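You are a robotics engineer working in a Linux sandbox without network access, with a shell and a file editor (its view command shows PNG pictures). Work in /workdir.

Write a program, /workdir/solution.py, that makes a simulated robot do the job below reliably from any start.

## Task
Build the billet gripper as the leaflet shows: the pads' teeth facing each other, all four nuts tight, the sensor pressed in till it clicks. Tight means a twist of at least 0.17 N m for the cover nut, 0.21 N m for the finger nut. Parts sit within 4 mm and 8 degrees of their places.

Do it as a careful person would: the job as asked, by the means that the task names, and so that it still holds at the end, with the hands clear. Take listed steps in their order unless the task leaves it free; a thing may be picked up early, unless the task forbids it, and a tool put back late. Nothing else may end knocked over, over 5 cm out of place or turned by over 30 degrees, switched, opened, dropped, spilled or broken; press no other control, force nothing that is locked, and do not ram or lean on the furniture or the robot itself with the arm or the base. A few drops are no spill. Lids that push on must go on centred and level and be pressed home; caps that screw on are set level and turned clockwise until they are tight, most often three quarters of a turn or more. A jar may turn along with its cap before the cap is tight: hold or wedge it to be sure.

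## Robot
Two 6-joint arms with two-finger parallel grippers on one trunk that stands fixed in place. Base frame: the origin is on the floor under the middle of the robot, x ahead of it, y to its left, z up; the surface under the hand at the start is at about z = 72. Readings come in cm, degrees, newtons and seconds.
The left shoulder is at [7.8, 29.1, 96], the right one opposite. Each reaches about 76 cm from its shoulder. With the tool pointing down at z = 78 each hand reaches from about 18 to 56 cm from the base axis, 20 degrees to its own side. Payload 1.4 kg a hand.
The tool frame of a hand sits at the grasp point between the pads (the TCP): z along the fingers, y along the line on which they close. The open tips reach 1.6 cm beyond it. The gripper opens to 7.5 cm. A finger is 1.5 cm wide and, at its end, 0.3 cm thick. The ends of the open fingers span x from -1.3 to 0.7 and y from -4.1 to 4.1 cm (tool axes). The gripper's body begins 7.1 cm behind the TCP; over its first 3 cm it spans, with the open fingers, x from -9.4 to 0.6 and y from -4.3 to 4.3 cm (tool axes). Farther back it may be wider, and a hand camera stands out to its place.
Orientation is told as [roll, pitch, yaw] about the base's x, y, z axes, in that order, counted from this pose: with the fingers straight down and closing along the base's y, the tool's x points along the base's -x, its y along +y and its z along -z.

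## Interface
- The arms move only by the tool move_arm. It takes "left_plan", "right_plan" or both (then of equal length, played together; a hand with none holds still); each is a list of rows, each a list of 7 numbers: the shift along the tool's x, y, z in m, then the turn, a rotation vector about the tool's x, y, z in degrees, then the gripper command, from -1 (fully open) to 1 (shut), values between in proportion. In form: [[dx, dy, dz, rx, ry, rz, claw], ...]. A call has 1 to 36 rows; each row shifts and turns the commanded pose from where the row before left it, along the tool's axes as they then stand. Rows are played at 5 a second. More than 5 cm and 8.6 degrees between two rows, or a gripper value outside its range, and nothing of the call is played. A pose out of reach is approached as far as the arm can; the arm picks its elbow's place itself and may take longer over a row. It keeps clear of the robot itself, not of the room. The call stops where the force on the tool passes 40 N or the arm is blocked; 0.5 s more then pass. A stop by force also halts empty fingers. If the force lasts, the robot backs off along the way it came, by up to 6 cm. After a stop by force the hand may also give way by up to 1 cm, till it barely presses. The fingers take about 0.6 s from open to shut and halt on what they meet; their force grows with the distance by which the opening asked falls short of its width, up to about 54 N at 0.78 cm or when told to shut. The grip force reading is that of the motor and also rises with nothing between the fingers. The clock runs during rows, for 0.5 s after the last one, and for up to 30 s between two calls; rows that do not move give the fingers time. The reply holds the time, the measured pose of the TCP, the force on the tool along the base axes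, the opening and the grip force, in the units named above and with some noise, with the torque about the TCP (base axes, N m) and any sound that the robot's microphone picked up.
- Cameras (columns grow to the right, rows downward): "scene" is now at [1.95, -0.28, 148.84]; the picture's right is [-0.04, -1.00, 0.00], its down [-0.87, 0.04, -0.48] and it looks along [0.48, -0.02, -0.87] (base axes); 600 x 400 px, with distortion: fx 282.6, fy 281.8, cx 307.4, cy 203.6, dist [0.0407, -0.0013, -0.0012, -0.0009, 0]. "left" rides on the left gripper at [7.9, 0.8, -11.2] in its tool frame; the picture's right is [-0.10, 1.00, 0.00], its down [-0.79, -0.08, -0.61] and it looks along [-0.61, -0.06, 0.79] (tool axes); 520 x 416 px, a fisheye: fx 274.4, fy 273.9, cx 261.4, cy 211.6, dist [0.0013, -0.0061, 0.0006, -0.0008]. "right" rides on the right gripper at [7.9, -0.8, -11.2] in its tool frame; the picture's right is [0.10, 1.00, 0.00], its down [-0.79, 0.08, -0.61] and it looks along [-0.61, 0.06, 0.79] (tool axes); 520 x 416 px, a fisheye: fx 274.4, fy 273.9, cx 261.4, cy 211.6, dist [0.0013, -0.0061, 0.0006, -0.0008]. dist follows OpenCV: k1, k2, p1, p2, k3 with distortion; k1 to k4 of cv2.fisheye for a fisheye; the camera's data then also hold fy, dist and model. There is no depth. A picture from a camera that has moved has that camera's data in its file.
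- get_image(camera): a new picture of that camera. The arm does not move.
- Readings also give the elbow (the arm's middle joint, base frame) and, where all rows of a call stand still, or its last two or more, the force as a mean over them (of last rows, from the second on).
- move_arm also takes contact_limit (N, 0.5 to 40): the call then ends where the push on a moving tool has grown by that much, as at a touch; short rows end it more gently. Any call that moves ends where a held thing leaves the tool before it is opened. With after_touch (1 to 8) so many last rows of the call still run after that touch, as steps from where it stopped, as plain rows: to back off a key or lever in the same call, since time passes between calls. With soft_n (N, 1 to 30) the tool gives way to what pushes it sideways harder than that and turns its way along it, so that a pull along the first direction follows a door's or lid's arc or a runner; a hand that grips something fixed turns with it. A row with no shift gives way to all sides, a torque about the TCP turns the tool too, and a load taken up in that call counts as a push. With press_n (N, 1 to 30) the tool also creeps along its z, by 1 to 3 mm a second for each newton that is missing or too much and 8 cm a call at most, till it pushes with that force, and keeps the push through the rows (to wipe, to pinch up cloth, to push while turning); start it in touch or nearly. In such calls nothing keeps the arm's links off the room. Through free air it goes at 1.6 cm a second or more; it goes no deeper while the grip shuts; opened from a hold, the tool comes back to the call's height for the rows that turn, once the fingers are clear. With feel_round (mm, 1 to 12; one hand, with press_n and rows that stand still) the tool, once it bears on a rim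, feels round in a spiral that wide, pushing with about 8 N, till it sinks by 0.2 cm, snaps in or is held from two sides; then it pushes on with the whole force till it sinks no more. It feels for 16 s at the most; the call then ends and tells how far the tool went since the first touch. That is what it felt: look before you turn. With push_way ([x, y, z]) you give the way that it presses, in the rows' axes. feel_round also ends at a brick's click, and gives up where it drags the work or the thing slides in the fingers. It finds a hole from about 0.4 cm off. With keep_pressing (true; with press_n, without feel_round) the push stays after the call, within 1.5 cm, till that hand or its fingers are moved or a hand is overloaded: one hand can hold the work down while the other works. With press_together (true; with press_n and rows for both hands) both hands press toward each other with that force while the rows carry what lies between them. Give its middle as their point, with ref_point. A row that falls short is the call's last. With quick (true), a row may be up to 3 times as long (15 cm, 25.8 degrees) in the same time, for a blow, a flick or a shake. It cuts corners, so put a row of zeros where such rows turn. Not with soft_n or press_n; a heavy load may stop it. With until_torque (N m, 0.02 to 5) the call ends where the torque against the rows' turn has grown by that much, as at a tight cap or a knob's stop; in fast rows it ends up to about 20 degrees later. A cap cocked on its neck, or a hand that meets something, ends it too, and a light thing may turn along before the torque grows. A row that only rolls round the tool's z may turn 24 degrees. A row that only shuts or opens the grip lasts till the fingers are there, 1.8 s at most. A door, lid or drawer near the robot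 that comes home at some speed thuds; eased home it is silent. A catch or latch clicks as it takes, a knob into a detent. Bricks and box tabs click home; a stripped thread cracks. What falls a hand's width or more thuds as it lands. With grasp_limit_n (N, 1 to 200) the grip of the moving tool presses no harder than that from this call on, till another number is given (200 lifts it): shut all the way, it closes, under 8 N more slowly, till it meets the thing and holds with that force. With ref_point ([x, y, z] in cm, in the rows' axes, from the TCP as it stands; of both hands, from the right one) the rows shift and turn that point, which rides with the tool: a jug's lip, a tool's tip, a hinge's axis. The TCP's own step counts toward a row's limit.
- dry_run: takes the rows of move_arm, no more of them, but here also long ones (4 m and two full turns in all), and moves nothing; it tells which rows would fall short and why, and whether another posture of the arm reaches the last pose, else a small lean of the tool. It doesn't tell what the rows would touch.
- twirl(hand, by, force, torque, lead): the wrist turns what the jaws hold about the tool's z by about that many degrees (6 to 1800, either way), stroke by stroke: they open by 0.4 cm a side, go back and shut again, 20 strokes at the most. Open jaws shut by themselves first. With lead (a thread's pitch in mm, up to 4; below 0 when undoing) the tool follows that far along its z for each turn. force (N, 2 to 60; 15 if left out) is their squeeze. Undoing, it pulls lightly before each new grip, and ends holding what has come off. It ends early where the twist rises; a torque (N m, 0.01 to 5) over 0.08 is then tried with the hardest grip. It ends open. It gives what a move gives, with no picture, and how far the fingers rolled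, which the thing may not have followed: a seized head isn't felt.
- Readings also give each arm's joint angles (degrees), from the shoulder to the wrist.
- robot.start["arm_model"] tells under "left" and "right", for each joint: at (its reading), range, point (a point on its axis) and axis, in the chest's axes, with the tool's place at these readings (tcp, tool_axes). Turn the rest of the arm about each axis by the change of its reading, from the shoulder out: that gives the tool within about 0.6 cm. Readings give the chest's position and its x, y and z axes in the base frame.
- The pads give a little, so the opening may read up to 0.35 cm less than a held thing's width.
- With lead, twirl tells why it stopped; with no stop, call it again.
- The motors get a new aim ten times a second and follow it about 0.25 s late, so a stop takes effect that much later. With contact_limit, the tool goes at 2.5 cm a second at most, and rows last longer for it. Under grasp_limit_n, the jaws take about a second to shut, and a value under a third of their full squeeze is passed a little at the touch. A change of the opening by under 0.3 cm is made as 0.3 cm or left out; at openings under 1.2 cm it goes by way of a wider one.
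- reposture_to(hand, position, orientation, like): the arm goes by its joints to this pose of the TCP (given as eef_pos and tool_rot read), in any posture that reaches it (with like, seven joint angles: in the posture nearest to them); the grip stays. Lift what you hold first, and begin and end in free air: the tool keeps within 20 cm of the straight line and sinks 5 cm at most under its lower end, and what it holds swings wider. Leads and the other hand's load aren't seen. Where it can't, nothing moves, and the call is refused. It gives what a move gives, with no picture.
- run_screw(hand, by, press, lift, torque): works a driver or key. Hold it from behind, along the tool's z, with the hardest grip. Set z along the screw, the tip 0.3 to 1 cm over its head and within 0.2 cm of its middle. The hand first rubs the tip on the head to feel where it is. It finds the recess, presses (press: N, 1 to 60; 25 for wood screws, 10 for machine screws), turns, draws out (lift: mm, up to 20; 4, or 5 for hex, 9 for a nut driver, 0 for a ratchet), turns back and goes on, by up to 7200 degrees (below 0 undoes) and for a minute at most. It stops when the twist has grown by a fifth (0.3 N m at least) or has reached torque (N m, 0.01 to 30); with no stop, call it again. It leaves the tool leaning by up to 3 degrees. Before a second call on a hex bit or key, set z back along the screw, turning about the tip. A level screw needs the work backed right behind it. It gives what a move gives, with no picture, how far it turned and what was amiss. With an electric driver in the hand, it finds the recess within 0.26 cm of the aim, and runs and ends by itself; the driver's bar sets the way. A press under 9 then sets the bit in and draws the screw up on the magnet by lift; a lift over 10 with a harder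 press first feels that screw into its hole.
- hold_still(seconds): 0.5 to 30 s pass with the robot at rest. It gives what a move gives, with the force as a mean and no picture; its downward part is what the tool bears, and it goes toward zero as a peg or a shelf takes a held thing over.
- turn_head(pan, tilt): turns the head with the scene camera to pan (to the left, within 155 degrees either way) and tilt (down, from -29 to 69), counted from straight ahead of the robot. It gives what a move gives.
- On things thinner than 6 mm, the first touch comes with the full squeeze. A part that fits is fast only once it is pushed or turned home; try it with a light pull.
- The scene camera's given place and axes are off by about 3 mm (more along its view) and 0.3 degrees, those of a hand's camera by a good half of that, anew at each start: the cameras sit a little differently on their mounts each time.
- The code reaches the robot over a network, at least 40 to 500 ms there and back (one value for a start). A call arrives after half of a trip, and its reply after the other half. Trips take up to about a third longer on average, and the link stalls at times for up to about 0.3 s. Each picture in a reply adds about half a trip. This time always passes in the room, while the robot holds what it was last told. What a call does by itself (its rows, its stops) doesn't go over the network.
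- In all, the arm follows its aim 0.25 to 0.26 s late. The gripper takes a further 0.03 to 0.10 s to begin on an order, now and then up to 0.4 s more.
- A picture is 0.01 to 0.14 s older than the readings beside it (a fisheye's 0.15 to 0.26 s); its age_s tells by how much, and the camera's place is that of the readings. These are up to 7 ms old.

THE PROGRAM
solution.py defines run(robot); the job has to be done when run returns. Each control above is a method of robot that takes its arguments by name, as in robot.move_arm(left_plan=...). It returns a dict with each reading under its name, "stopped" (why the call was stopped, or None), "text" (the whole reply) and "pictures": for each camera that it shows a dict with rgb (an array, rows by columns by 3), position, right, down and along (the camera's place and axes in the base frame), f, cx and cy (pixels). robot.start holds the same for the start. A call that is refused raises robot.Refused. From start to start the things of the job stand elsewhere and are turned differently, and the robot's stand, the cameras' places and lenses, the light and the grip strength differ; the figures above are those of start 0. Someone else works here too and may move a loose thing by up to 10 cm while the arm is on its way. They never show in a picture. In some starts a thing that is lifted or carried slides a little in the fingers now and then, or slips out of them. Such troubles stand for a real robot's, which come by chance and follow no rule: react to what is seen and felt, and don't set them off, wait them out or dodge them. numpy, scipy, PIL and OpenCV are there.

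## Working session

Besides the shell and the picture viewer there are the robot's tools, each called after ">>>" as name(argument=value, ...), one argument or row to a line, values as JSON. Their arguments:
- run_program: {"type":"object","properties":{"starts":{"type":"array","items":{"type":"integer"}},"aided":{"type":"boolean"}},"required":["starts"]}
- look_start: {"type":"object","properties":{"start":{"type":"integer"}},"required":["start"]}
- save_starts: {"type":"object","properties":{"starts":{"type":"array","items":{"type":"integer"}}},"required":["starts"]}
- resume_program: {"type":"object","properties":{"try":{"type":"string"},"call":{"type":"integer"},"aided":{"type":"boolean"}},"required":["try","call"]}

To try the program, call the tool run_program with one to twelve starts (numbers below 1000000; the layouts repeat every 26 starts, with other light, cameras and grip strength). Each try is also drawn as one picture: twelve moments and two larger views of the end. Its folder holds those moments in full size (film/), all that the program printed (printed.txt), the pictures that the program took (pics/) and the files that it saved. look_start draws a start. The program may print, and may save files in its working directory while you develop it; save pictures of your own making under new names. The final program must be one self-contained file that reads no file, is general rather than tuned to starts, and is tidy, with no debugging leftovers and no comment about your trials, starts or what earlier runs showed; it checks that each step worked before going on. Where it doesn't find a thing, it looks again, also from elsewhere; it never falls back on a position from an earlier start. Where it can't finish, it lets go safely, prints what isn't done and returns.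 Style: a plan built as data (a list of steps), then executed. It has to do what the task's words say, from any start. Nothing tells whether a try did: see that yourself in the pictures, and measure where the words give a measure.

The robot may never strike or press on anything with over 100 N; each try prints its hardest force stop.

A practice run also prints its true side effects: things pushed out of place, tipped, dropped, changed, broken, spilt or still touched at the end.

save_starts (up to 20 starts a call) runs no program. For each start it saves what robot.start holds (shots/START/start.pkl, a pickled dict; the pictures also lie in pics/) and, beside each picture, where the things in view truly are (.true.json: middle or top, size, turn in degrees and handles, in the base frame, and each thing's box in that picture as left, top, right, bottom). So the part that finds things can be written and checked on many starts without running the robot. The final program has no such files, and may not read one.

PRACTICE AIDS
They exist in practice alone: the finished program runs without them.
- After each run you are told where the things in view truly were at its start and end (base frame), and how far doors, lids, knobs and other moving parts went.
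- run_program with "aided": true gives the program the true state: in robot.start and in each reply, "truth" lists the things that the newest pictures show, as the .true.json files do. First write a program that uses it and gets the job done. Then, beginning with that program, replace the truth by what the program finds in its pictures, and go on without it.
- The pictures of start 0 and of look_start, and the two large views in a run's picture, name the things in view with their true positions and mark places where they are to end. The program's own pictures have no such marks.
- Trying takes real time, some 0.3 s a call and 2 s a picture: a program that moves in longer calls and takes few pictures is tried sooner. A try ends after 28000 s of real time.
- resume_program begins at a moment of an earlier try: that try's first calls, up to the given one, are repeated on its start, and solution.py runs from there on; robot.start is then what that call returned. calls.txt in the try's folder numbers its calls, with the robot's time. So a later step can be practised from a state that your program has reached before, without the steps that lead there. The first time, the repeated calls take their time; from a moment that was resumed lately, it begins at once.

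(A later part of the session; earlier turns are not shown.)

```bash
cd /workdir && cat src/7_fit.py
```

```text
# ---------------------------------------------------------------- handling the parts

SPOTS = np.mgrid[-0.7:0.71:0.035, -0.7:0.71:0.035].reshape(2, -1).T
SUPPORT_PLAY = spread(0.15, 0.06, 0, 0, 0, 0.7)


def place_in_housing(step):
    """Where the leaflet shows a step's part."""
    supports = [other for other in STEPS if other.name == step.support]
    return place_in_housing(supports[0]) @ step.seat if supports else step.seat


class Aim:
    """A held part and the seat that it is meant for."""

    def __init__(self, arm, support, seat, planned):
        self.arm, self.thing, self.support, self.viewers, self.marks = arm, arm.load, support, [arm], []
        self.rim, self.drift, self.chances = -np.inf, np.zeros(3), None
        self.relative = min((seat @ turn('z', spin) for spin in self.thing.kind.spins),
                            key=lambda relative: gap(support.pose @ relative, planned)[1])

    def seat(self):
        return self.support.pose @ self.relative

    def tool(self, height, x=0.0, y=0.0):
        """The tool pose that holds the part so far over and beside its seat."""
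        return shift(x, y, height) @ self.seat() @ inverse(self.thing.pose)

    def nose(self):
        return apply(self.thing.pose, self.thing.kind.nose)

    def off(self):
        """How far the part's nose is from its seat, and the part's turn from there in degrees."""
        return -self.arm.miss(self.tool(0), self.nose()) / [1, 1, 1, RAD, RAD, RAD]

    def arc(self, level):
        """If the shoulder alone lowers the part to a level: its turn, the part's x, y and heading there,
        and how these follow the wrist's three joints."""
        J = jacobian(self.arm.side, self.arm.true_joints(), self.nose())
        J[3:] /= RAD
        off, slope = self.off(), J[:, 1] / J[2, 1]
        return ((level - off[2]) / J[2, 1], (off + slope * (level - off[2]))[[0, 1, 5]],
                (J - np.outer(slope, J[2]))[[0, 1, 5], 3:])

    def steer(self, level, spot):
        """Turns the wrist until the shoulder's arc would take the part to this spot of the level."""
        arm = self.arm
        within = np.array([0.05, 0.05, 99 if self.thing.kind.spins == ROUND else 5 / self.thing.kind.size.max()])
        for k in range(5):
            _, landing, J = self.arc(level)
            miss, J = (np.r_[spot, 0] - self.drift - landing) / within, J / within[:, None]
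            if np.linalg.norm(miss) < 1 + 0.2 * k:
                return
            used = [0, 1, 2] if abs(miss[2]) > 0.7 else [0, 1]
            change = np.zeros(6)
            change[3:][used] = np.linalg.lstsq(J[:, used], miss, rcond=None)[0]
            change[3:] *= np.linalg.norm(J * change[3:], axis=0) > 0.6
            arm.nudge(change)

    def swing(self, level, pace=0.4):
        """Takes the part to a level with the shoulder, the wrist resting in the middle of its friction."""
        arm, change = self.arm, np.zeros(6)
        change[1] = self.arc(level)[0]
        taut = np.where([0, 1, 0, 1, 1, 1], arm.q + arm.trail(arm.q, np.sign(change)), arm.command)
        rows = 1 + int(abs(change[1]) / pace)
        arm.play(*(taut + change * k / rows for k in range(rows + 1)))

    def poise(self, level):
        """Holds the part square, a little over a level, with the joints relaxed, and weighs where its seat may be."""
        self.arm.settle(self.tool(level + 0.6), self.nose(), (0.25, 0.3, 0.8), tries=2)
        self.arm.play(self.arm.q + self.arm.trail(self.arm.q, 0))
        knowledge, nose = self.arm.knowledge, pose(apply(self.seat(), self.thing.kind.nose))
        J = (adjoint(inverse(nose)) @ (knowledge.frame(self.thing)[1] - knowledge.frame(self.support)[1]))[:2]
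        doubt = J @ knowledge.doubt @ J.T + 0.08 ** 2 * np.eye(2)
        trace('poise', np.sqrt(np.diag(doubt)))
        self.rim, self.chances = -np.inf, (1 + (SPOTS @ np.linalg.inv(doubt) * SPOTS).sum(1) / 5) ** -3

    def tap(self, level, spot=None):
        """Lifts the part clear of all that it has touched, lowers it on a spot or the likeliest one, and tells where it stops."""
        clear = max(level, self.rim)
        for _ in range(3):
            if self.off()[2] < clear + 0.25:
                self.swing(clear + 0.6, 1)
        spot = SPOTS[self.chances.argmax()] if spot is None else spot
        self.steer(level, spot)
        meant = self.arc(level)[1]
        self.swing(level - 0.8)
        stop = self.off()[:3]
        trace('tap', spot, meant, self.arc(level)[1], self.off())
        self.drift += 0.4 * (np.clip(self.arc(level)[1] - meant, -0.5, 0.5) - self.drift)
        self.chances *= 1 - 0.9 * np.exp(-((SPOTS - stop[:2]) ** 2).sum(1) / 0.12 ** 2)
        self.rim = max(self.rim, stop[2])
        return stop


class Fitter(Bench):
    """Fetches the parts and fits them."""

    def __init__(self, robot):
        super().__init__(robot)
        self.built = {}

    def seat(self, step):
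        return self.built[step.support].pose @ step.seat

    # -------- choosing

    def free_spots(self, thing, rests, berth=0.0, count=10):
        """For each rest: poses on the bare table, clear of everything else, in which a thing could be set down."""
        kind = thing.kind
        taken = np.zeros(EXTENT, np.uint8)
        for other in self.standing():
            if other is not thing:
                fill(taken, cells(apply(other.pose, other.kind.shape.corners())), 1)
        fill(taken, cells(apply(self.housing.pose, square(-9.5 - berth, 5.5 + berth, -12 - berth, 12 + berth, 0))), 1)
        width = cv2.distanceTransform((self.top & (taken == 0)).astype(np.uint8), cv2.DIST_L2, 5) * CELL
        points, clear = places()[::4, ::4].reshape(-1, 3), width[::4, ::4].ravel()
        size = np.ptp(apply(rests[-1], kind.shape.corners()), axis=0)[:2]
        reach = np.array([np.linalg.norm((points - shoulder(arm.side))[:, :2], axis=1) for arm in self.arms])
        merit = np.minimum(clear - np.hypot(*size) / 2, 4) - 0.15 * np.abs(reach.min(0) - 38) \
            - 0.3 * np.maximum(reach.max(0) - 54, 0) * (reach.max(0) < 66)
        merit[(clear < size.min() / 2 + 2) | (points[:, 0] < 22)] = -np.inf
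        spots = []
        while len(spots) < count / len(rests) ** 0.5 and np.isfinite(merit.max()):
            spots.append(points[merit.argmax()])
            merit[np.linalg.norm(points - spots[-1], axis=1) < 8] = -np.inf

        def fits(T):
            return width[tuple(np.clip(cells(apply(T, kind.shape.points[::4])), 0, EXTENT - 1).astype(int).T)].min() > 1.3

        sites = [[shift(*spot[:2], self.table()) @ turn('z', heading) @ rest
                  for spot in spots for heading in range(0, kind.period(rest), 10 if size.max() > 15 else 20) or [0]] for rest in rests]
        return list(filter(None, (list(filter(fits, poses)) for poses in sites)))

    def plan(self, thing, step, favourite=None):
        obstacles = self.obstacles(thing)
        carry = plan_carry(thing, self.seat(step), step.rise, [], self.arms, obstacles, favourite)
        if carry is None or carry.cost > 7:
            carry = plan_carry(thing, self.seat(step), step.rise,
                               self.free_spots(thing, thing.kind.way_up(thing.pose)), self.arms, obstacles, favourite)
        return carry

    def choose(self, step):
        """The part that is easiest to bring to its seat, and the first carry. Where there is none, it makes way for one."""
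        for k in range(7):
            self.search(step.kind, self.needed(step.kind) if k else 1)
            carries = [(thing, carry) for thing in self.spares(step.kind) if (carry := self.plan(thing, step))]
            if carries:
                return min(carries, key=lambda pair: pair[1].cost)
            if k == 0:
                for thing in self.spares(step.kind):
                    self.upset.add(thing.kind)
                    self.inspect_any(thing.centre())
            elif not (k < 3 and self.make_room(step.kind) or any(map(self.shove, self.spares(step.kind)))):
                break
        raise Trouble('no %s is within reach' % step.kind.name)

    def search(self, kind, count):
        """Looks for missing things with the head, then with the hands: first at doubtful finds and where the head's view is blocked."""
        if len(self.sure(kind)) >= count:
            return
        bare = self.allowed & (np.abs(apply(inverse(self.housing.pose), places()))[..., :2] > PLATE[:2]).any(2)
        hidden = bare & ~self.survey()
        for thing in self.loose(kind):
            if len(self.sure(kind)) < count and thing in self.loose() and thing not in self.sure(kind):
                self.inspect_any(thing.centre())
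        points = places()[::20, ::20][bare[::20, ::20]]
        dark = cv2.GaussianBlur(hidden.astype(np.float32), (0, 0), 20)[::20, ::20][bare[::20, ::20]]
        merit = np.minimum(dark, 0.25) - np.linalg.norm(points - self.housing.centre(), axis=1) / 200
        merit[SHELF.holds(points + 10 * UP)] = -np.inf
        if kind in self.last_seen:
            merit += 0.5 * ramp(np.linalg.norm((points - self.last_seen[kind])[:, :2], axis=1), 25, 0)
        while len(self.sure(kind)) < count and np.isfinite(merit.max()):
            point = points[merit.argmax()]
            picture, distance = self.inspect_any(point), np.linalg.norm(points - point, axis=1)
            trace('search', kind.name, point, bool(picture), np.array([t.score for t in self.loose(kind)]))
            done = distance < (6 if picture else 1)
            if picture:
                back = inverse(self.camera(picture))
                done |= (distance < 12) & np.all([picture.shows(apply(back, points + off)) for off in circle(0, 0, 2.5, 1, 4)], 0)
            merit[done] = -np.inf
        if not self.spares(kind):
            raise Trouble('no %s is to be seen' % kind.name)

    def inspect_any(self, point):
        """Looks at a place with the nearer hand that can; tells whether one could."""
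        for arm in sorted(self.arms, key=lambda arm: np.linalg.norm(shoulder(arm.side) - point)):
            try:
                return self.inspect(arm, point, arm.tool())
            except Trouble:
                continue
        return None

    # -------- picking up and setting down

    def inspect(self, arm, point, then, across=np.zeros(3)):
        """Looks closely, from well above and across a direction, at what lies round a point."""
        tools, costs = (np.concatenate(parts) for parts in zip(*(self.viewpoints(arm, point, d) for d in (21, 26, 32, 39))))
        if not len(tools):
            raise Trouble('the %s hand cannot get a view' % arm.name)
        rays = (tools @ arm.mount)[:, :3, 3] - point
        distance = np.linalg.norm(rays, axis=1)
        detour = np.abs(arm.joints_at(tools) - arm.joints_at(then)).max(1)
        sight = self.obstacles(*self.loose()).above(point + rays[:, None] * np.linspace(0.08, 0.6, 20)[:, None], 0.8).min(1)
        arm.claw = -1.0
        self.travel(arm, tools[np.argmin(0.5 * costs + detour / 30 + distance / 8 + 8 * ramp(rays[:, 2] / distance, 0.8, 0.2)
                                         + 5 * ramp(sight, 1, -2) + 8 * np.abs(rays @ across) / distance)])
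        picture, _ = self.look(arm)
        self.take_stock(picture, point, 17)
        return picture

    def reach(self, arm, goal, within):
        """Goes down to a pose from just above it; after a miss once more, allowing for the miss."""
        allowance = UP * (0.15 + 0.13 * ramp(arm.q[2], 85, 55))
        for _ in range(2):
            arm.glide(pose(allowance) @ goal)
            first = arm.miss(goal, (0, 0, TIP))[:3]
            if np.linalg.norm(first) > 1:
                break
            arm.settle(goal, within=within, tries=3)
            if np.abs(arm.miss(goal, (0, 0, TIP))[:3]).max() < within[1] + 0.22:
                return
            trace('reach again', first, arm.miss(goal, (0, 0, TIP))[:3])
            allowance += 0.7 * first
            arm.glide(self.over(arm, goal, 1.8), wait=1)
        arm.resync()
        arm.bar(goal)
        raise Trouble('the %s hand does not get down to its place' % arm.name)

    def gone(self, arm, thing):
        """Looks at a thing; tells whether its place is in view and it is not there."""
        picture, (seen,) = self.look(arm, thing)
        points = apply(inverse(self.camera(picture)) @ thing.pose, thing.kind.shape.points)
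        return not seen and picture.shows(points, thing).mean() > 0.5

    def pick(self, thing, carry):
        """Takes hold of a thing and lifts it; tells whether it was still where it had been seen."""
        arm, grasp = carry.arm, carry.grasp
        relative = inverse(thing.pose) @ carry.source.tool
        arm.open_to(max(carry.source.opening, 4.5) if self.obstacles().clearance(
            (shift(z=2.5) @ carry.source.tool)[None], 4.5) > 0.5 else carry.source.opening)
        self.travel(arm, self.over(arm, carry.source.tool, 2.5))
        if self.gone(arm, thing) or gap(thing.pose @ relative, carry.source.tool)[0] > 1:
            return False
        arm.open_to(carry.source.opening)
        arm.settle(self.over(arm, thing.pose @ relative, 2.2), within=(0.12, 0.4, 2.0))
        if self.gone(arm, thing):
            return False
        meant = thing.pose @ relative
        self.reach(arm, meant, (0.08, 0.1, 1.5))
        trace('pick miss', arm.miss(meant, (0, 0, TIP)) * [1, 1, 1, 57, 57, 57])
        arm.set_jaws(0)
        trace('closed', arm.opening, grasp.grip.width)
        if not -0.45 < arm.opening - grasp.grip.width < 0.25:
            thing.missed.append(grasp.grip)
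            arm.set_jaws(carry.source.opening)
            self.withdraw(arm)
            return False
        swung = 1 + abs(grasp.grip.skew) / 4
        self.knowledge.hold(thing, arm, meant, grasp.held, spread(0.07 * swung, 0.02, 0.07 * swung, 0.5, 0.7 * swung, 0.5))
        arm.load, arm.width = thing, arm.opening
        self.withdraw(arm, 2.5)
        self.check_load(arm)
        return True

    def withdraw(self, arm, height=3.0):
        why = arm.glide(self.over(arm, arm.tool(), height), wait=2)
        if why:
            raise Trouble('the %s hand was stopped: %s' % (arm.name, why))

    def check_load(self, arm, *others, viewer=None):
        """Measures the held thing, allowing for more slip if it is not where it was; tells whether it was seen."""
        thing = arm.load
        if arm.opening < arm.width - 0.3:
            raise Trouble('the %s has slipped out of the hand' % thing.kind.name)
        picture, _ = self.look(viewer or arm, *others)
        for slip, least in ((0, 0.55), (0.1, 0.5), (0.4, 0.45)):
            self.knowledge.loosen(thing, spread(slip, 0, slip, 0, 25 * slip, 0))
            seen = self.measure(picture, thing, least if picture.arm is arm else 0.45)
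            if seen is not False:
                return bool(seen)
        return False

    def let_go(self, arm, opening):
        arm.load = None
        arm.resync()
        arm.set_jaws(opening)

    def set_down(self, arm, target):
< truncated lines 291-303 >
...ans again with what that shows,
        and picks it up; gives the carry if it worked."""
        self.last_seen[thing.kind] = thing.centre()
        across = turn('z', 70 * thing.failures)[0, :3] * (thing.failures > 1)
        picture = self.inspect(carry.arm, thing.centre(), carry.source.tool, across)
        if thing in self.loose() and thing.kind.attitude(thing.pose):
            picture = self.inspect(carry.arm, thing.centre(), carry.source.tool, thing.pose[:3, 2] * (1 - UP))
        carry = thing in self.loose() and self.measure(picture, thing) and plan(carry.arm)
        trace('carry', thing.kind.name, *((carry.arm.name, carry.cost, 'final' if carry.final else 'relay', carry.grasp.grip, tilt_of(carry.source.tool), tilt_of(carry.target.tool)) if carry else ['none']))
        if carry and self.pick(thing, carry):
            return carry
        thing.failures += 1
        self.upset.add(thing.kind)
        return None

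    def fetch(self, step):
        """Gets a part into a hand that can take it to its seat."""
        self.check_support(step)
        for _ in range(12):
            thing, carry = self.choose(step)
            carry = self.take(thing, carry, lambda arm: self.plan(thing, step, arm))
            if carry and carry.final:
                return carry
            if carry:
                self.set_down(carry.arm, carry.target)
        raise Trouble('the %s could not be picked up' % step.kind.name)

    def hemmed_in(self, kind, earlier):
        """The spare parts near the housing that would be hard to reach once these steps are done."""
        coming = [Thing(step.kind, pose(off) @ self.housing.pose @ place_in_housing(step), None)
                  for step in earlier for off in circle(0, 0, 1, 0, 4)]
        later = Obstacles([self.housing] + coming, self.wall, self.table())
        return [thing for thing in self.spares(kind)
                if np.linalg.norm(thing.centre() - self.housing.centre()) < 22 + kind.size.max() / 2
                and min(site_costs(kind, [thing.pose], arm, grasps(kind), later, 2.5)[0].min() for arm in self.arms) > 3]

    def move_aside(self, thing):
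        """Sets a part down well away from the housing and from the others; tells whether that could be planned."""
        step = next(step for step in STEPS[::-1] if step.kind is thing.kind)

        def plan(favourite=None):
            return plan_carry(thing, self.housing.pose @ place_in_housing(step), step.rise,
                              self.free_spots(thing, thing.kind.way_up(thing.pose), 6), self.arms,
                              self.obstacles(thing), favourite, aside=True)

        planned = plan()
        if planned and (carry := self.take(thing, planned, plan)):
            self.set_down(carry.arm, carry.target)
        return bool(planned)

    def make_room(self, kind):
        """Moves aside a part that lies next to a spare one of this kind; tells whether there was one."""
        for thing in self.spares(kind):
            others = [other for part in PARTS for other in self.spares(part) if other is not thing]
            distances = [np.linalg.norm(apply(other.pose, other.kind.shape.points) - thing.centre(), axis=1).min() for other in others]
            for k in np.argsort(distances):
                if distances[k] < 9 + kind.size.max() / 2 and self.move_aside(others[k]):
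                    return True
        return False

    def shove(self, thing):
        """Pushes a thing that cannot be picked up to a better place; tells whether that could be planned."""
        ways = [way for length in (3, 5, 8) for way in circle(0, 0, length, 0, 18)
                if self.top[tuple(np.clip(cells(thing.centre() + way * (1 + 3 / length)), 0, EXTENT - 1).astype(int))]]
        planned = plan_shove(thing, ways, self.arms, self.obstacles(thing), self.obstacles())
        if not planned:
            return False
        (arm, start, stroke), before = planned, thing.centre()
        trace('shove', arm.name, apply(start, (0, 0, 1.6)) - before, stroke, np.arccos(-start[2, 2]) / RAD)
        arm.open_to(0)
        self.travel(arm, self.over(arm, start, 2.5))
        if not self.gone(arm, thing):
            start = shift(*(thing.centre() - before)[:2]) @ start
            arm.settle(self.over(arm, start, 2), within=(0.15, 0.4, 2))
            start = shift(z=-np.clip(self.obstacles(thing).clearance(start[None], 0)[0] - 0.2, 0, 1)) @ start
            arm.glide(start)
            trace('behind', arm.miss(start, (0, 0, 1.6))[:3])
            arm.glide(pose(stroke) @ start, pace=0.12, wait=2)
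            trace('shoved', arm.miss(pose(stroke) @ start, (0, 0, 1.6))[:3], arm.reply[arm.name + '_force'])
            arm.glide(pose(stroke * (1 - 0.5 / np.linalg.norm(stroke)) + 0.5 * UP) @ start)
            self.withdraw(arm, 4)
        self.upset.add(thing.kind)
        self.inspect_any(before + stroke / 2)
        return True

    def clear_for(self, steps):
        """Finds all the parts, and moves aside those that the growing assembly would put out of reach."""
        for k, step in enumerate(steps):
            if step.kind in (later.kind for later in steps[k + 1:]):
                continue
            self.search(step.kind, step.kind.count)
            for _ in range(4 if k else 0):
                for thing in self.hemmed_in(step.kind, steps[:k])[-1:]:
                    if not self.move_aside(thing):
                        self.inspect_any(thing.centre())

    def put_back(self, arm):
        """Sets whatever a hand holds down on a free spot."""
        thing, held, options = arm.load, inverse(arm.load.pose), []
        grasp = Grasp(held, held, arm.width, Grip(None, 0, arm.width))
        for spots in self.free_spots(thing, thing.kind.rests, count=25):
            raised = [shift(z=0.4) @ spot for spot in spots]
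            costs, spins, openings = site_costs(thing.kind, raised, arm, [grasp], self.obstacles(), 3.0)
            options += [(cost + 2 * thing.kind.attitude(spot) + np.linalg.norm(spot[:3, 3] - thing.centre()) / 30,
                         Stop(spot @ spin, None, opening))
                        for cost, spot, spin, opening in zip(costs[:, 0], spots, spins[:, 0], openings[:, 0]) if np.isfinite(cost)]
        if not options:
            raise Trouble('there is no place for the %s' % thing.kind.name)
        self.set_down(arm, min(options, key=lambda option: option[0])[1])

    def recover(self):
        """After a mishap: takes the hands clear, empties them and looks at everything anew."""
        for arm in self.arms:
            arm.resync()
            if arm.load:
                self.upset.add(arm.load.kind)
            if arm.load and arm.opening < arm.width - 0.3:
                self.last_seen[arm.load.kind] = arm.tool()[:3, 3]
                self.knowledge.things.remove(arm.load)
                arm.load = None
            if not arm.load and arm.claw > 0.9:
                arm.set_jaws(arm.opening + 1.0)
            if self.obstacles().clearance(arm.tool()[None], arm.opening, 1.2)[0] < 4:
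                self.withdraw(arm, 4)
        if all(arm.out() for arm in self.arms):
            self.park(*self.arms)
        for arm in self.arms:
            if arm.load:
                self.put_back(arm)
        self.survey()

    # -------- fitting

    def movables(self, step):
        """The fitted parts under a step's seat that have some play."""
        return [] if step.support == 'housing' else [self.built[name] for name in (step.support, step.clamps) if name]

    def check_support(self, step):
        """Measures from above where these parts stand now, since the held part will hide them."""
        things = self.movables(step)
        if things:
            self.knowledge.loosen(things[0], SUPPORT_PLAY, *things[1:])
            picture = self.inspect_any(apply(self.seat(step), step.kind.nose))
            for thing in things if picture else ():
                self.measure(picture, thing)
            trace('support', bool(picture), (inverse(self.housing.pose) @ things[0].pose - place_in_housing(things[0].step))[:3, 3], np.sqrt(np.diag(self.knowledge.doubt)[things[0].slot])[:3])

    def call_witness(self, arm, point):
        """Brings the other hand's camera to see the held part from another side; lists that arm if it can."""
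        other, thing = self.other(arm), arm.load
        tools, costs = (np.concatenate(parts) for parts in zip(*(self.viewpoints(other, point, d) for d in (20, 24, 29, 35, 42))))
        rays = point - (tools @ other.mount)[:, :3, 3]
        distance = np.linalg.norm(rays, axis=1)
        own = (point - (arm.tool() @ arm.mount)[:3, 3])[:2]
        across = np.abs(rays[:, 0] * own[1] - rays[:, 1] * own[0]) / np.linalg.norm(own) / distance
        merit = 6 * np.minimum(across, 0.75) - distance / 6 - 0.4 * costs
        hand, points = gripper_shape(arm.opening), apply(thing.pose, thing.kind.shape.points[::3])
        options = []
        for k in np.argsort(-merit)[:250]:
            if len(options) < 25 and self.apart(other, other.joints_at(tools[k])) > APART + 1:
                eye = apply(inverse(arm.tool()), (tools[k] @ other.mount)[:3, 3])
                options.append((merit[k] - 4 * hand.hides(points, eye, 0.1).mean(), k))
        for _, k in sorted(options, reverse=True)[:8]:
            if self.route(other, tools[k])[1] > APART:
                self.travel(other, tools[k], beside=True)
                return [other]
        return []

    def watch(self, aim_at):
        """Measures the held part and its support with both hands' cameras; tells whether one of them saw the part."""
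        seen = [self.check_load(aim_at.arm, *aim_at.marks, viewer=viewer) for viewer in aim_at.viewers]
        trace('watch', seen, aim_at.off())
        return any(seen)

    def line_up(self, step, arm, planned):
        """Holds the part over its seat and measures both, from two sides where the other hand can help."""
        thing, support = arm.load, self.built[step.support]
        aim_at = Aim(arm, support, step.seat, planned)
        aim_at.marks = self.movables(step)
        if aim_at.marks:
            self.knowledge.loosen(support, SUPPORT_PLAY / 9, *aim_at.marks[1:])
        self.travel(arm, aim_at.tool(step.rise + 1.4))
        trace('hover', aim_at.off())
        self.watch(aim_at)
        aim_at.viewers += self.call_witness(arm, apply(thing.world(), thing.kind.nose))
        self.watch(aim_at)
        spare = [aim_at.tool(height, x, y) for height in (step.rise + 1, -1) for x, y, _ in circle(0, 0, 1.5, 0, 4)]
        spare = [q for q in arm.joints_at(np.array(spare)) if np.isfinite(q).all()]
        if aim_at.viewers[1:] and not arm.gets_past(spare):
            trace('witness goes')
            self.park(aim_at.viewers.pop())
        arm.glide(aim_at.tool(step.rise + 0.7), wait=2)
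        if not self.watch(aim_at):
            raise Trouble('the %s is not seen in the hand' % thing.kind.name)
        return aim_at

    def insert(self, step, aim_at, short):
        """Taps the part on the rim till it sinks, and works it down to this height over its seat; tells whether it got there."""
        arm, level = aim_at.arm, step.rise
        for taps in (14, 16, 8):
            aim_at.poise(level)
            if not any(aim_at.tap(level)[2] < level - 0.3 for _ in range(taps)):
                break
            while aim_at.off()[2] > short + 0.15:
                before = aim_at.off()[2]
                arm.glide(aim_at.tool(max(before - 1.5, short - 0.4)), pace=0.12)
                trace('down', aim_at.off())
                if aim_at.off()[2] > before - 1:
                    break
            for force in ((0, 0, -4), (-1.5, 0, -5), (1.5, 0, -5)):
                if aim_at.off()[2] > short + 0.25:
                    arm.push(self.housing.pose[:3, :3] @ force, aim_at.nose())
                    trace('pushed', aim_at.off())
            if abs(aim_at.off()[2] - short) > 0.25:
                self.knowledge.loosen(arm.load, spread(0.2, 0, 0.2, 0, 2, 0))
                self.watch(aim_at)
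            level = aim_at.off()[2]
            if level < short + 0.25:
                if np.linalg.norm(aim_at.off()[:2]) > 0.2:
                    arm.play(arm.q + arm.trail(arm.q, 0))
                    arm.settle(aim_at.tool(level), aim_at.nose(), (0.12, 0.3, 2), tries=3)
                    trace('centred', aim_at.off())
                return True
        return False

    def settle_in(self, thing, height=0.0, lean=0.2, play=1.0):
        """Notes that a fitted part is so far over its seat, and how far it may lean and have turned."""
        self.knowledge.lay(thing, shift(z=height) @ self.seat(thing.step),
                           spread(0.06, 0.06, 0.06 + lean / 30, lean, lean, play), self.built[thing.step.support])

    def leave(self, step, carry, height=0.0):
        arm, thing = carry.arm, carry.arm.load
        self.let_go(arm, carry.target.opening)
        thing.fitted, thing.step, self.built[step.name] = True, step, thing
        self.settle_in(thing, height, thing.kind.lean)
        self.withdraw(arm, step.rise + 0.3)
        if not self.confirm(arm, thing):
            self.last_seen[thing.kind] = thing.centre()
            self.upset.add(thing.kind)
            self.knowledge.things.remove(self.built.pop(step.name))
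            raise Trouble('the %s is not in its place' % step.name)

    def reclaim(self, step, height):
        """Whether the step's part is on its seat: fitted before, or lost over it and seen to have landed there."""
        point = apply(self.seat(step), step.kind.nose)
        if step.name not in self.built and np.linalg.norm(self.last_seen.get(step.kind, np.inf) - point) < 6:
            picture = self.inspect_any(point)
            thing = self.knowledge.add(step.kind, self.seat(step))
            thing.fitted, thing.step = True, step
            self.settle_in(thing, height, max(thing.kind.lean, 1))
            if picture and self.confirm(picture.arm, thing):
                self.built[step.name] = thing
            else:
                self.knowledge.things.remove(thing)
        return step.name in self.built

    def confirm(self, arm, thing):
        """Whether a fitted part is seen where it should be, from here or from two other sides."""
        point, eyes = apply(thing.pose, thing.kind.nose), []
        while not self.look(arm, thing)[1][0]:
            if len(eyes) == 2:
                return False
            eyes.append((arm.tool() @ arm.mount)[:3, 3])
            tools, costs = (np.concatenate(parts) for parts in zip(*(self.viewpoints(arm, point, d) for d in (19, 23, 28))))
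            places = (tools @ arm.mount)[:, :3, 3]
            novelty = np.minimum(np.linalg.norm(places[:, None] - eyes, axis=2).min(1), 12)
            arm.claw = -1.0
            self.travel(arm, tools[np.argmax(novelty - costs - np.linalg.norm(places - point, axis=1) / 2 + places[:, 2] / 4)])
        return True
```

```bash
cd /workdir && sed -n 288,306p src/7_fit.py; cat src/5_plan.py
```

```text
        arm.set_jaws(opening)

    def set_down(self, arm, target):
        thing = arm.load
        self.travel(arm, shift(z=3) @ target.thing @ inverse(thing.pose))
        self.check_load(arm)
        goal = target.thing @ inverse(thing.pose)
        arm.glide(shift(z=0.5) @ goal)
        arm.glide(shift(z=-0.15) @ goal, pace=0.1)
        where = thing.world()
        self.let_go(arm, target.opening)
        self.put(thing, where, 0.2)
        self.withdraw(arm)

    def take(self, thing, carry, plan):
        """Looks closely at a thing, from another side after each failure, plans again with what that shows,
        and picks it up; gives the carry if it worked."""
        self.last_seen[thing.kind] = thing.centre()
        across = turn('z', 70 * thing.failures)[0, :3] * (thing.failures > 1)

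# ---------------------------------------------------------------- obstacles and grasps

def hand_points():
    """Points on the hand as x, y, z and the side of the finger that carries them; those near the tips first."""
    tips, rest = [], []
    for a, b in zip(FINGER_OUTLINE, FINGER_OUTLINE[1:]):
        near = min(a[1], b[1]) >= -3
        for x, z, thick in np.linspace(a, b, 2 + int(np.hypot(*(b - a)[:2]) / (0.4 if near else 1.2)))[1:]:
            (tips if near else rest).extend((x, side * y, z, side) for side in (1, -1) for y in (0, thick))
    rest += [(x, y, -6.3, 0) for x in np.linspace(-9.4, 0.7, 7) for y in np.linspace(-5.2, 5.2, 7)]
    rest += [(x, y, -9.5, 0) for x in (-9.4, -4.4, 0.7) for y in (-5.2, 0, 5.2)]
    rest += [(x, y, z, 0) for z in (-12, -15, -18, -21) for x, y, _ in circle(-4.4, 0, 3.6, 0, 8)]
    rest += [(x, y, z, 0) for x, z in ((8.8, -10.5), (7, -11.9), (10.1, -12.3), (8.4, -13.6)) for y in (-1.7, 0, 1.7)]
    rest += [(x, 0, -11.6, 0) for x in (1.5, 3, 4.5, 6)]
    return np.array(tips + rest), len(tips)


HAND, TIP_POINTS = hand_points()
SHELF = Shape()
SHELF.solid('dark', square(-15, 14.9, -42.8, 42.8, 79), square(-15, 14.9, -42.8, 42.8, 85))


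class Obstacles:
    """A height map of what stands on the table."""

    CELL = 0.2

    def __init__(self, things, wall, level):
        self.heights = np.full((EXTENT * CELL / self.CELL).astype(int), level, np.float32)
        solids = [apply(thing.pose, solid.corners) for thing in things for solid in thing.kind.shape.solids]
        for corners in sorted(solids, key=lambda corners: corners[:, 2].max()):
            fill(self.heights, cells(corners, self.CELL), float(corners[:, 2].max()))
        for corners in wall:
            fill(self.heights, cells(corners, self.CELL), float(corners[:, 2].max()))
        self.grown = {}

    def above(self, points, margin):
        """How far each point is over whatever lies within the margin of it."""
        if margin not in self.grown:
            self.grown[margin] = cv2.dilate(self.heights, disc(round(margin / self.CELL)))
        i, j = np.moveaxis(np.clip(np.round(cells(points, self.CELL)).astype(int), 0, np.array(self.heights.shape) - 1), -1, 0)
        return points[..., 2] - self.grown[margin][i, j]

    def clearance(self, tools, openings, margin=0.2, carried=np.zeros((0, 3))):
        """The least height of the hand, and of what it carries, over the obstacles, for each tool pose."""
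        R, p = np.swapaxes(tools[:, :3, :3], 1, 2), tools[:, None, :3, 3]
        points = HAND[:, :3] @ R + p + HAND[:, 3:] * R[:, None, 1] * np.reshape(openings, (-1, 1, 1)) / 2
        least = np.minimum(self.above(points[:, :TIP_POINTS], margin).min(1),
                           self.above(points[:, TIP_POINTS:], margin + 0.6).min(1) - 0.3)
        return np.minimum(least, self.above(carried @ R + p, margin).min(1, initial=99))


# `tool` is the tool's pose in the thing's frame before the jaws shut, `held` the same afterwards.
Grasp = namedtuple('Grasp', 'tool held span grip')
Stop = namedtuple('Stop', 'thing tool opening')
Carry = namedtuple('Carry', 'cost arm grasp source target final')


def tilt_of(tools):
    return np.arctan2(-tools[..., 2, 0], -tools[..., 2, 2]) / RAD


def level(tools):
    """Whether the jaws close along the level, with the fingers leaning no more than the hand's shape allows."""
    return (np.abs(tools[..., 2, 1]) < 0.1) & (tilt_of(tools) > -41) & (tilt_of(tools) < 76)


def grasps(kind, rests=None):
    """All the ways to hold a thing in these rests that keep the fingertips off the table."""
    rests, options = rests or kind.rests[:1], []
    flips = (0,) if len(kind.spins) > 1 and all(rest[2, 2] > 0.99 for rest in rests) else (0, 180)
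    for grip, flip, lean in product(kind.grips, flips, range(-180, 180, 5)):
        centred = pose(grip.point) @ turn('z', grip.across) @ turn('x', 90 * grip.endwise) @ aim((0, 0, 0), flip, lean) @ shift(z=-TIP)
        span, lifts = (grip.width + 2.4 * np.sin(abs(grip.skew) * RAD)) / np.cos(grip.skew * RAD), []
        for rest in rests:
            if not level(rest @ centred):
                continue
            lifts.append(max(0.14 - apply(rest @ centred, HAND[:TIP_POINTS, :3])[:, 2].min(), 0))
            held, pivot = inverse(rest) @ shift(z=lifts[-1]) @ rest @ centred, inverse(rest) @ pose(apply(rest, grip.point))
            fingers = apply(held, HAND[:, :3] + np.outer(HAND[:, 3], (0, grip.width / 2 + 0.1, 0)))
            if lifts[-1] < 0.9 and lifts[-1] not in lifts[:-1] and not kind.shape.holds(fingers).any():
                options.append(Grasp(pivot @ turn('z', grip.skew) @ inverse(pivot) @ held, held, min(span, 5.9), grip))
    return options


def posture_cost(arm, tools, lift, stretch=2.0, ahead=0.0):
    """How awkward these tool poses are for an arm; infinite where they, or the poses above them, are out of reach.
    Close to the body, the pose above may lie so far ahead."""
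    q = arm.joints_at(shift(z=lift) @ tools)
    left = np.minimum(arm.room_at(tools), np.max([arm.room_at(shift(x, 0, lift) @ tools) for x in {0, ahead}], 0))
    cost = ((tilt_of(tools) - 15) / 35) ** 2 + stretch * ramp(q[..., 2], 70, 25) ** 2 + ((q[..., 4] - 90) / 45) ** 2 \
        + (q[..., 5] / 130) ** 2 + 2 * ramp(q[..., 3], 74, 86) ** 2 + 2 * ramp(left, 10, 2) ** 2
    return np.where(left > 2, cost, np.inf)


def site_costs(kind, sites, arm, options, obstacles, lift, seating=False):
    """For each pose of the thing and each grasp: the cost, the best equivalent pose's turn, and the jaws' opening."""
    loose = len(sites) == 1 and not seating
    spins = range(0, 360, 5) if kind.spins == ROUND and loose else kind.spins
    spins = turn('z', np.array(spins if abs(sites[0][2, 2]) > 0.9 else [0]))
    tools = np.array(sites)[:, None, None] @ spins @ np.array([grasp.tool for grasp in options])[:, None]
    cost, todo = np.full(tools.shape[:3], np.inf), level(tools)
    cost[todo] = posture_cost(arm, tools[todo], lift, 4.0 if seating else 2.0, 1.5 * loose)
    if len(sites) > 1:
        cost[(cost > 4) | (cost > cost.min(2, keepdims=True))] = np.inf
    spans = np.broadcast_to(np.array([grasp.span for grasp in options])[:, None], cost.shape)
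    openings, todo = np.zeros(cost.shape), np.isfinite(cost)
    todo[todo] = obstacles.clearance(shift(z=lift) @ tools[todo], spans[todo] + 1.6) > 0.1
    cost[~todo] = np.inf
    for slack, margin, extra in ((1.6, 0.6, 0), (1.6, 0.2, 0.4), (0.9, 0.2, 1.2), (0.45, 0, 2.0))[:3 + seating]:
        free = todo.copy()
        free[todo] = obstacles.clearance(tools[todo], spans[todo] + slack, margin) > 0.05
        cost[free] += extra
        openings[free] = spans[free] + slack
        todo &= ~free
    cost[todo] = np.inf
    best = cost.argmin(2)[..., None]
    return (np.take_along_axis(cost, best, 2)[..., 0] + [grasp.grip.cost / 2 for grasp in options],
            spins[best[..., 0]], np.take_along_axis(openings, best, 2)[..., 0])


def plan_carry(thing, seat, rise, relays, arms, obstacles, favourite=None, aside=False):
    """The first carry of the cheapest way to the seat, straight or by setting the thing down in between.
    The relays are the poses in which it could be set down, in one list for each of its rests."""
    kind, source = thing.kind, thing.pose
    options = grasps(kind, kind.way_up(source))
    after = [grasp._replace(tool=grasp.held, span=grasp.grip.width) for grasp in options]
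    starts = [site_costs(kind, [source], arm, options, obstacles, 2.5) for arm in arms]
    seated = [grasp._replace(tool=shift(z=grasp.grip.short or 0) @ grasp.tool) for grasp in after]
    ends = [site_costs(kind, [seat], arm, seated, obstacles, rise + 0.3, True) for arm in arms]
    direct = np.array([2 * end[0][0] for end in ends]) + [np.inf if grasp.grip.short is None else 0 for grasp in options]
    onward, via = direct, np.full(direct.shape, -1)
    if relays:
        batches = [batch for sites in relays for batch in np.array_split(sites, 1 + len(sites) // 20)]
        stops = [[np.concatenate(parts) for parts in zip(*(site_costs(kind, sites, arm, after, obstacles, 3.0) for sites in batches))]
                 for arm in arms]
        costs, relays = np.array([stop[0] for stop in stops]), sum(relays, [])
        for _ in range(3):
            by_relay = costs + (costs + onward[:, None]).min((0, 2))[:, None] + 3
            via = np.where(by_relay.min(1) < direct, by_relay.argmin(1), -1)
            onward = np.minimum(direct, by_relay.min(1))
        if aside:
            onward, via = by_relay.min(1), by_relay.argmin(1)
    total = np.array([start[0][0] - 0.7 * (arm is favourite) for start, arm in zip(starts, arms)]) + onward \
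        + [2 * thing.missed.count(grasp.grip) for grasp in options]
    a, g = np.unravel_index(total.argmin(), total.shape)
    if not np.isfinite(total[a, g]):
        return None

    def stop(table, site, k, grasp):
        T = site @ table[1][k, g]
        return Stop(T, T @ grasp.tool, table[2][k, g])

    k = via[a, g]
    target = stop(ends[a], seat, 0, after[g]) if k < 0 else stop(stops[a], relays[k], k, after[g])
    return Carry(total[a, g], arms[a], options[g], stop(starts[a], source, 0, options[g]), target, k < 0)



def plan_shove(thing, ways, arms, obstacles, with_thing):
    """The easiest of these ways to shove a thing, with the shut fingertips, to where it can be picked up.
    Gives the arm, the tool's pose behind the thing and the tool's way from there."""
    kind, options, best = thing.kind, grasps(thing.kind, thing.kind.way_up(thing.pose)), (np.inf, None)
    corners = apply(thing.pose, kind.shape.corners())
    foot, height = np.r_[thing.centre()[:2], corners[:, 2].min()], min(np.ptp(corners[:, 2]), 2)
    outline = ConvexHull((corners - foot)[:, :2]).equations
    tools = np.array([aim(foot, heading, tilt) @ turn('z', roll) @ shift(z=-1.6)
                      for heading in range(-180, 180, 15) for tilt in (-30, -15, 0, 15, 30, 45, 55, 60, 65) for roll in (0, 50, -50)])
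    for way in ways:
        if min(obstacles.above(corners + k * way, 0).min() for k in (0.3, 0.6, 1)) < -0.3:
            continue
        ahead = way / np.linalg.norm(way)
        after = min(site_costs(kind, [pose(way) @ thing.pose], arm, options, obstacles, 2.5)[0].min() for arm in arms) \
            + np.linalg.norm(way) / 4
        edge = 1 / (outline[:, :2] @ ahead[:2] / outline[:, 2]).max()
        for arm, behind in product(arms, (0.4, 1, 1.8, 2.6)) if after < best[0] else ():
            starts, stroke = pose(-(edge + behind) * ahead) @ tools, way + behind * ahead
            starts = starts[arm.room_at(shift(z=1) @ starts) > 2]
            lifts = 0.2 - with_thing.clearance(starts, 0, 0.2 * (behind > 0.5))
            starts[:, 2, 3] += lifts
            costs = after + 3 * lifts / height + 2 * (behind < 0.5) + sum(posture_cost(arm, pose(k * stroke) @ starts, 2) for k in (0, 1)) / 4
            costs[(lifts > height + 0.2) | (np.min([obstacles.clearance(pose(k * stroke) @ starts, 0) for k in (0.3, 0.6, 1)], 0) < 0.1)] = np.inf
            if costs.min(initial=np.inf) < best[0]:
                best = costs.min(), (arm, starts[costs.argmin()], stroke)
    return best[1]
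```

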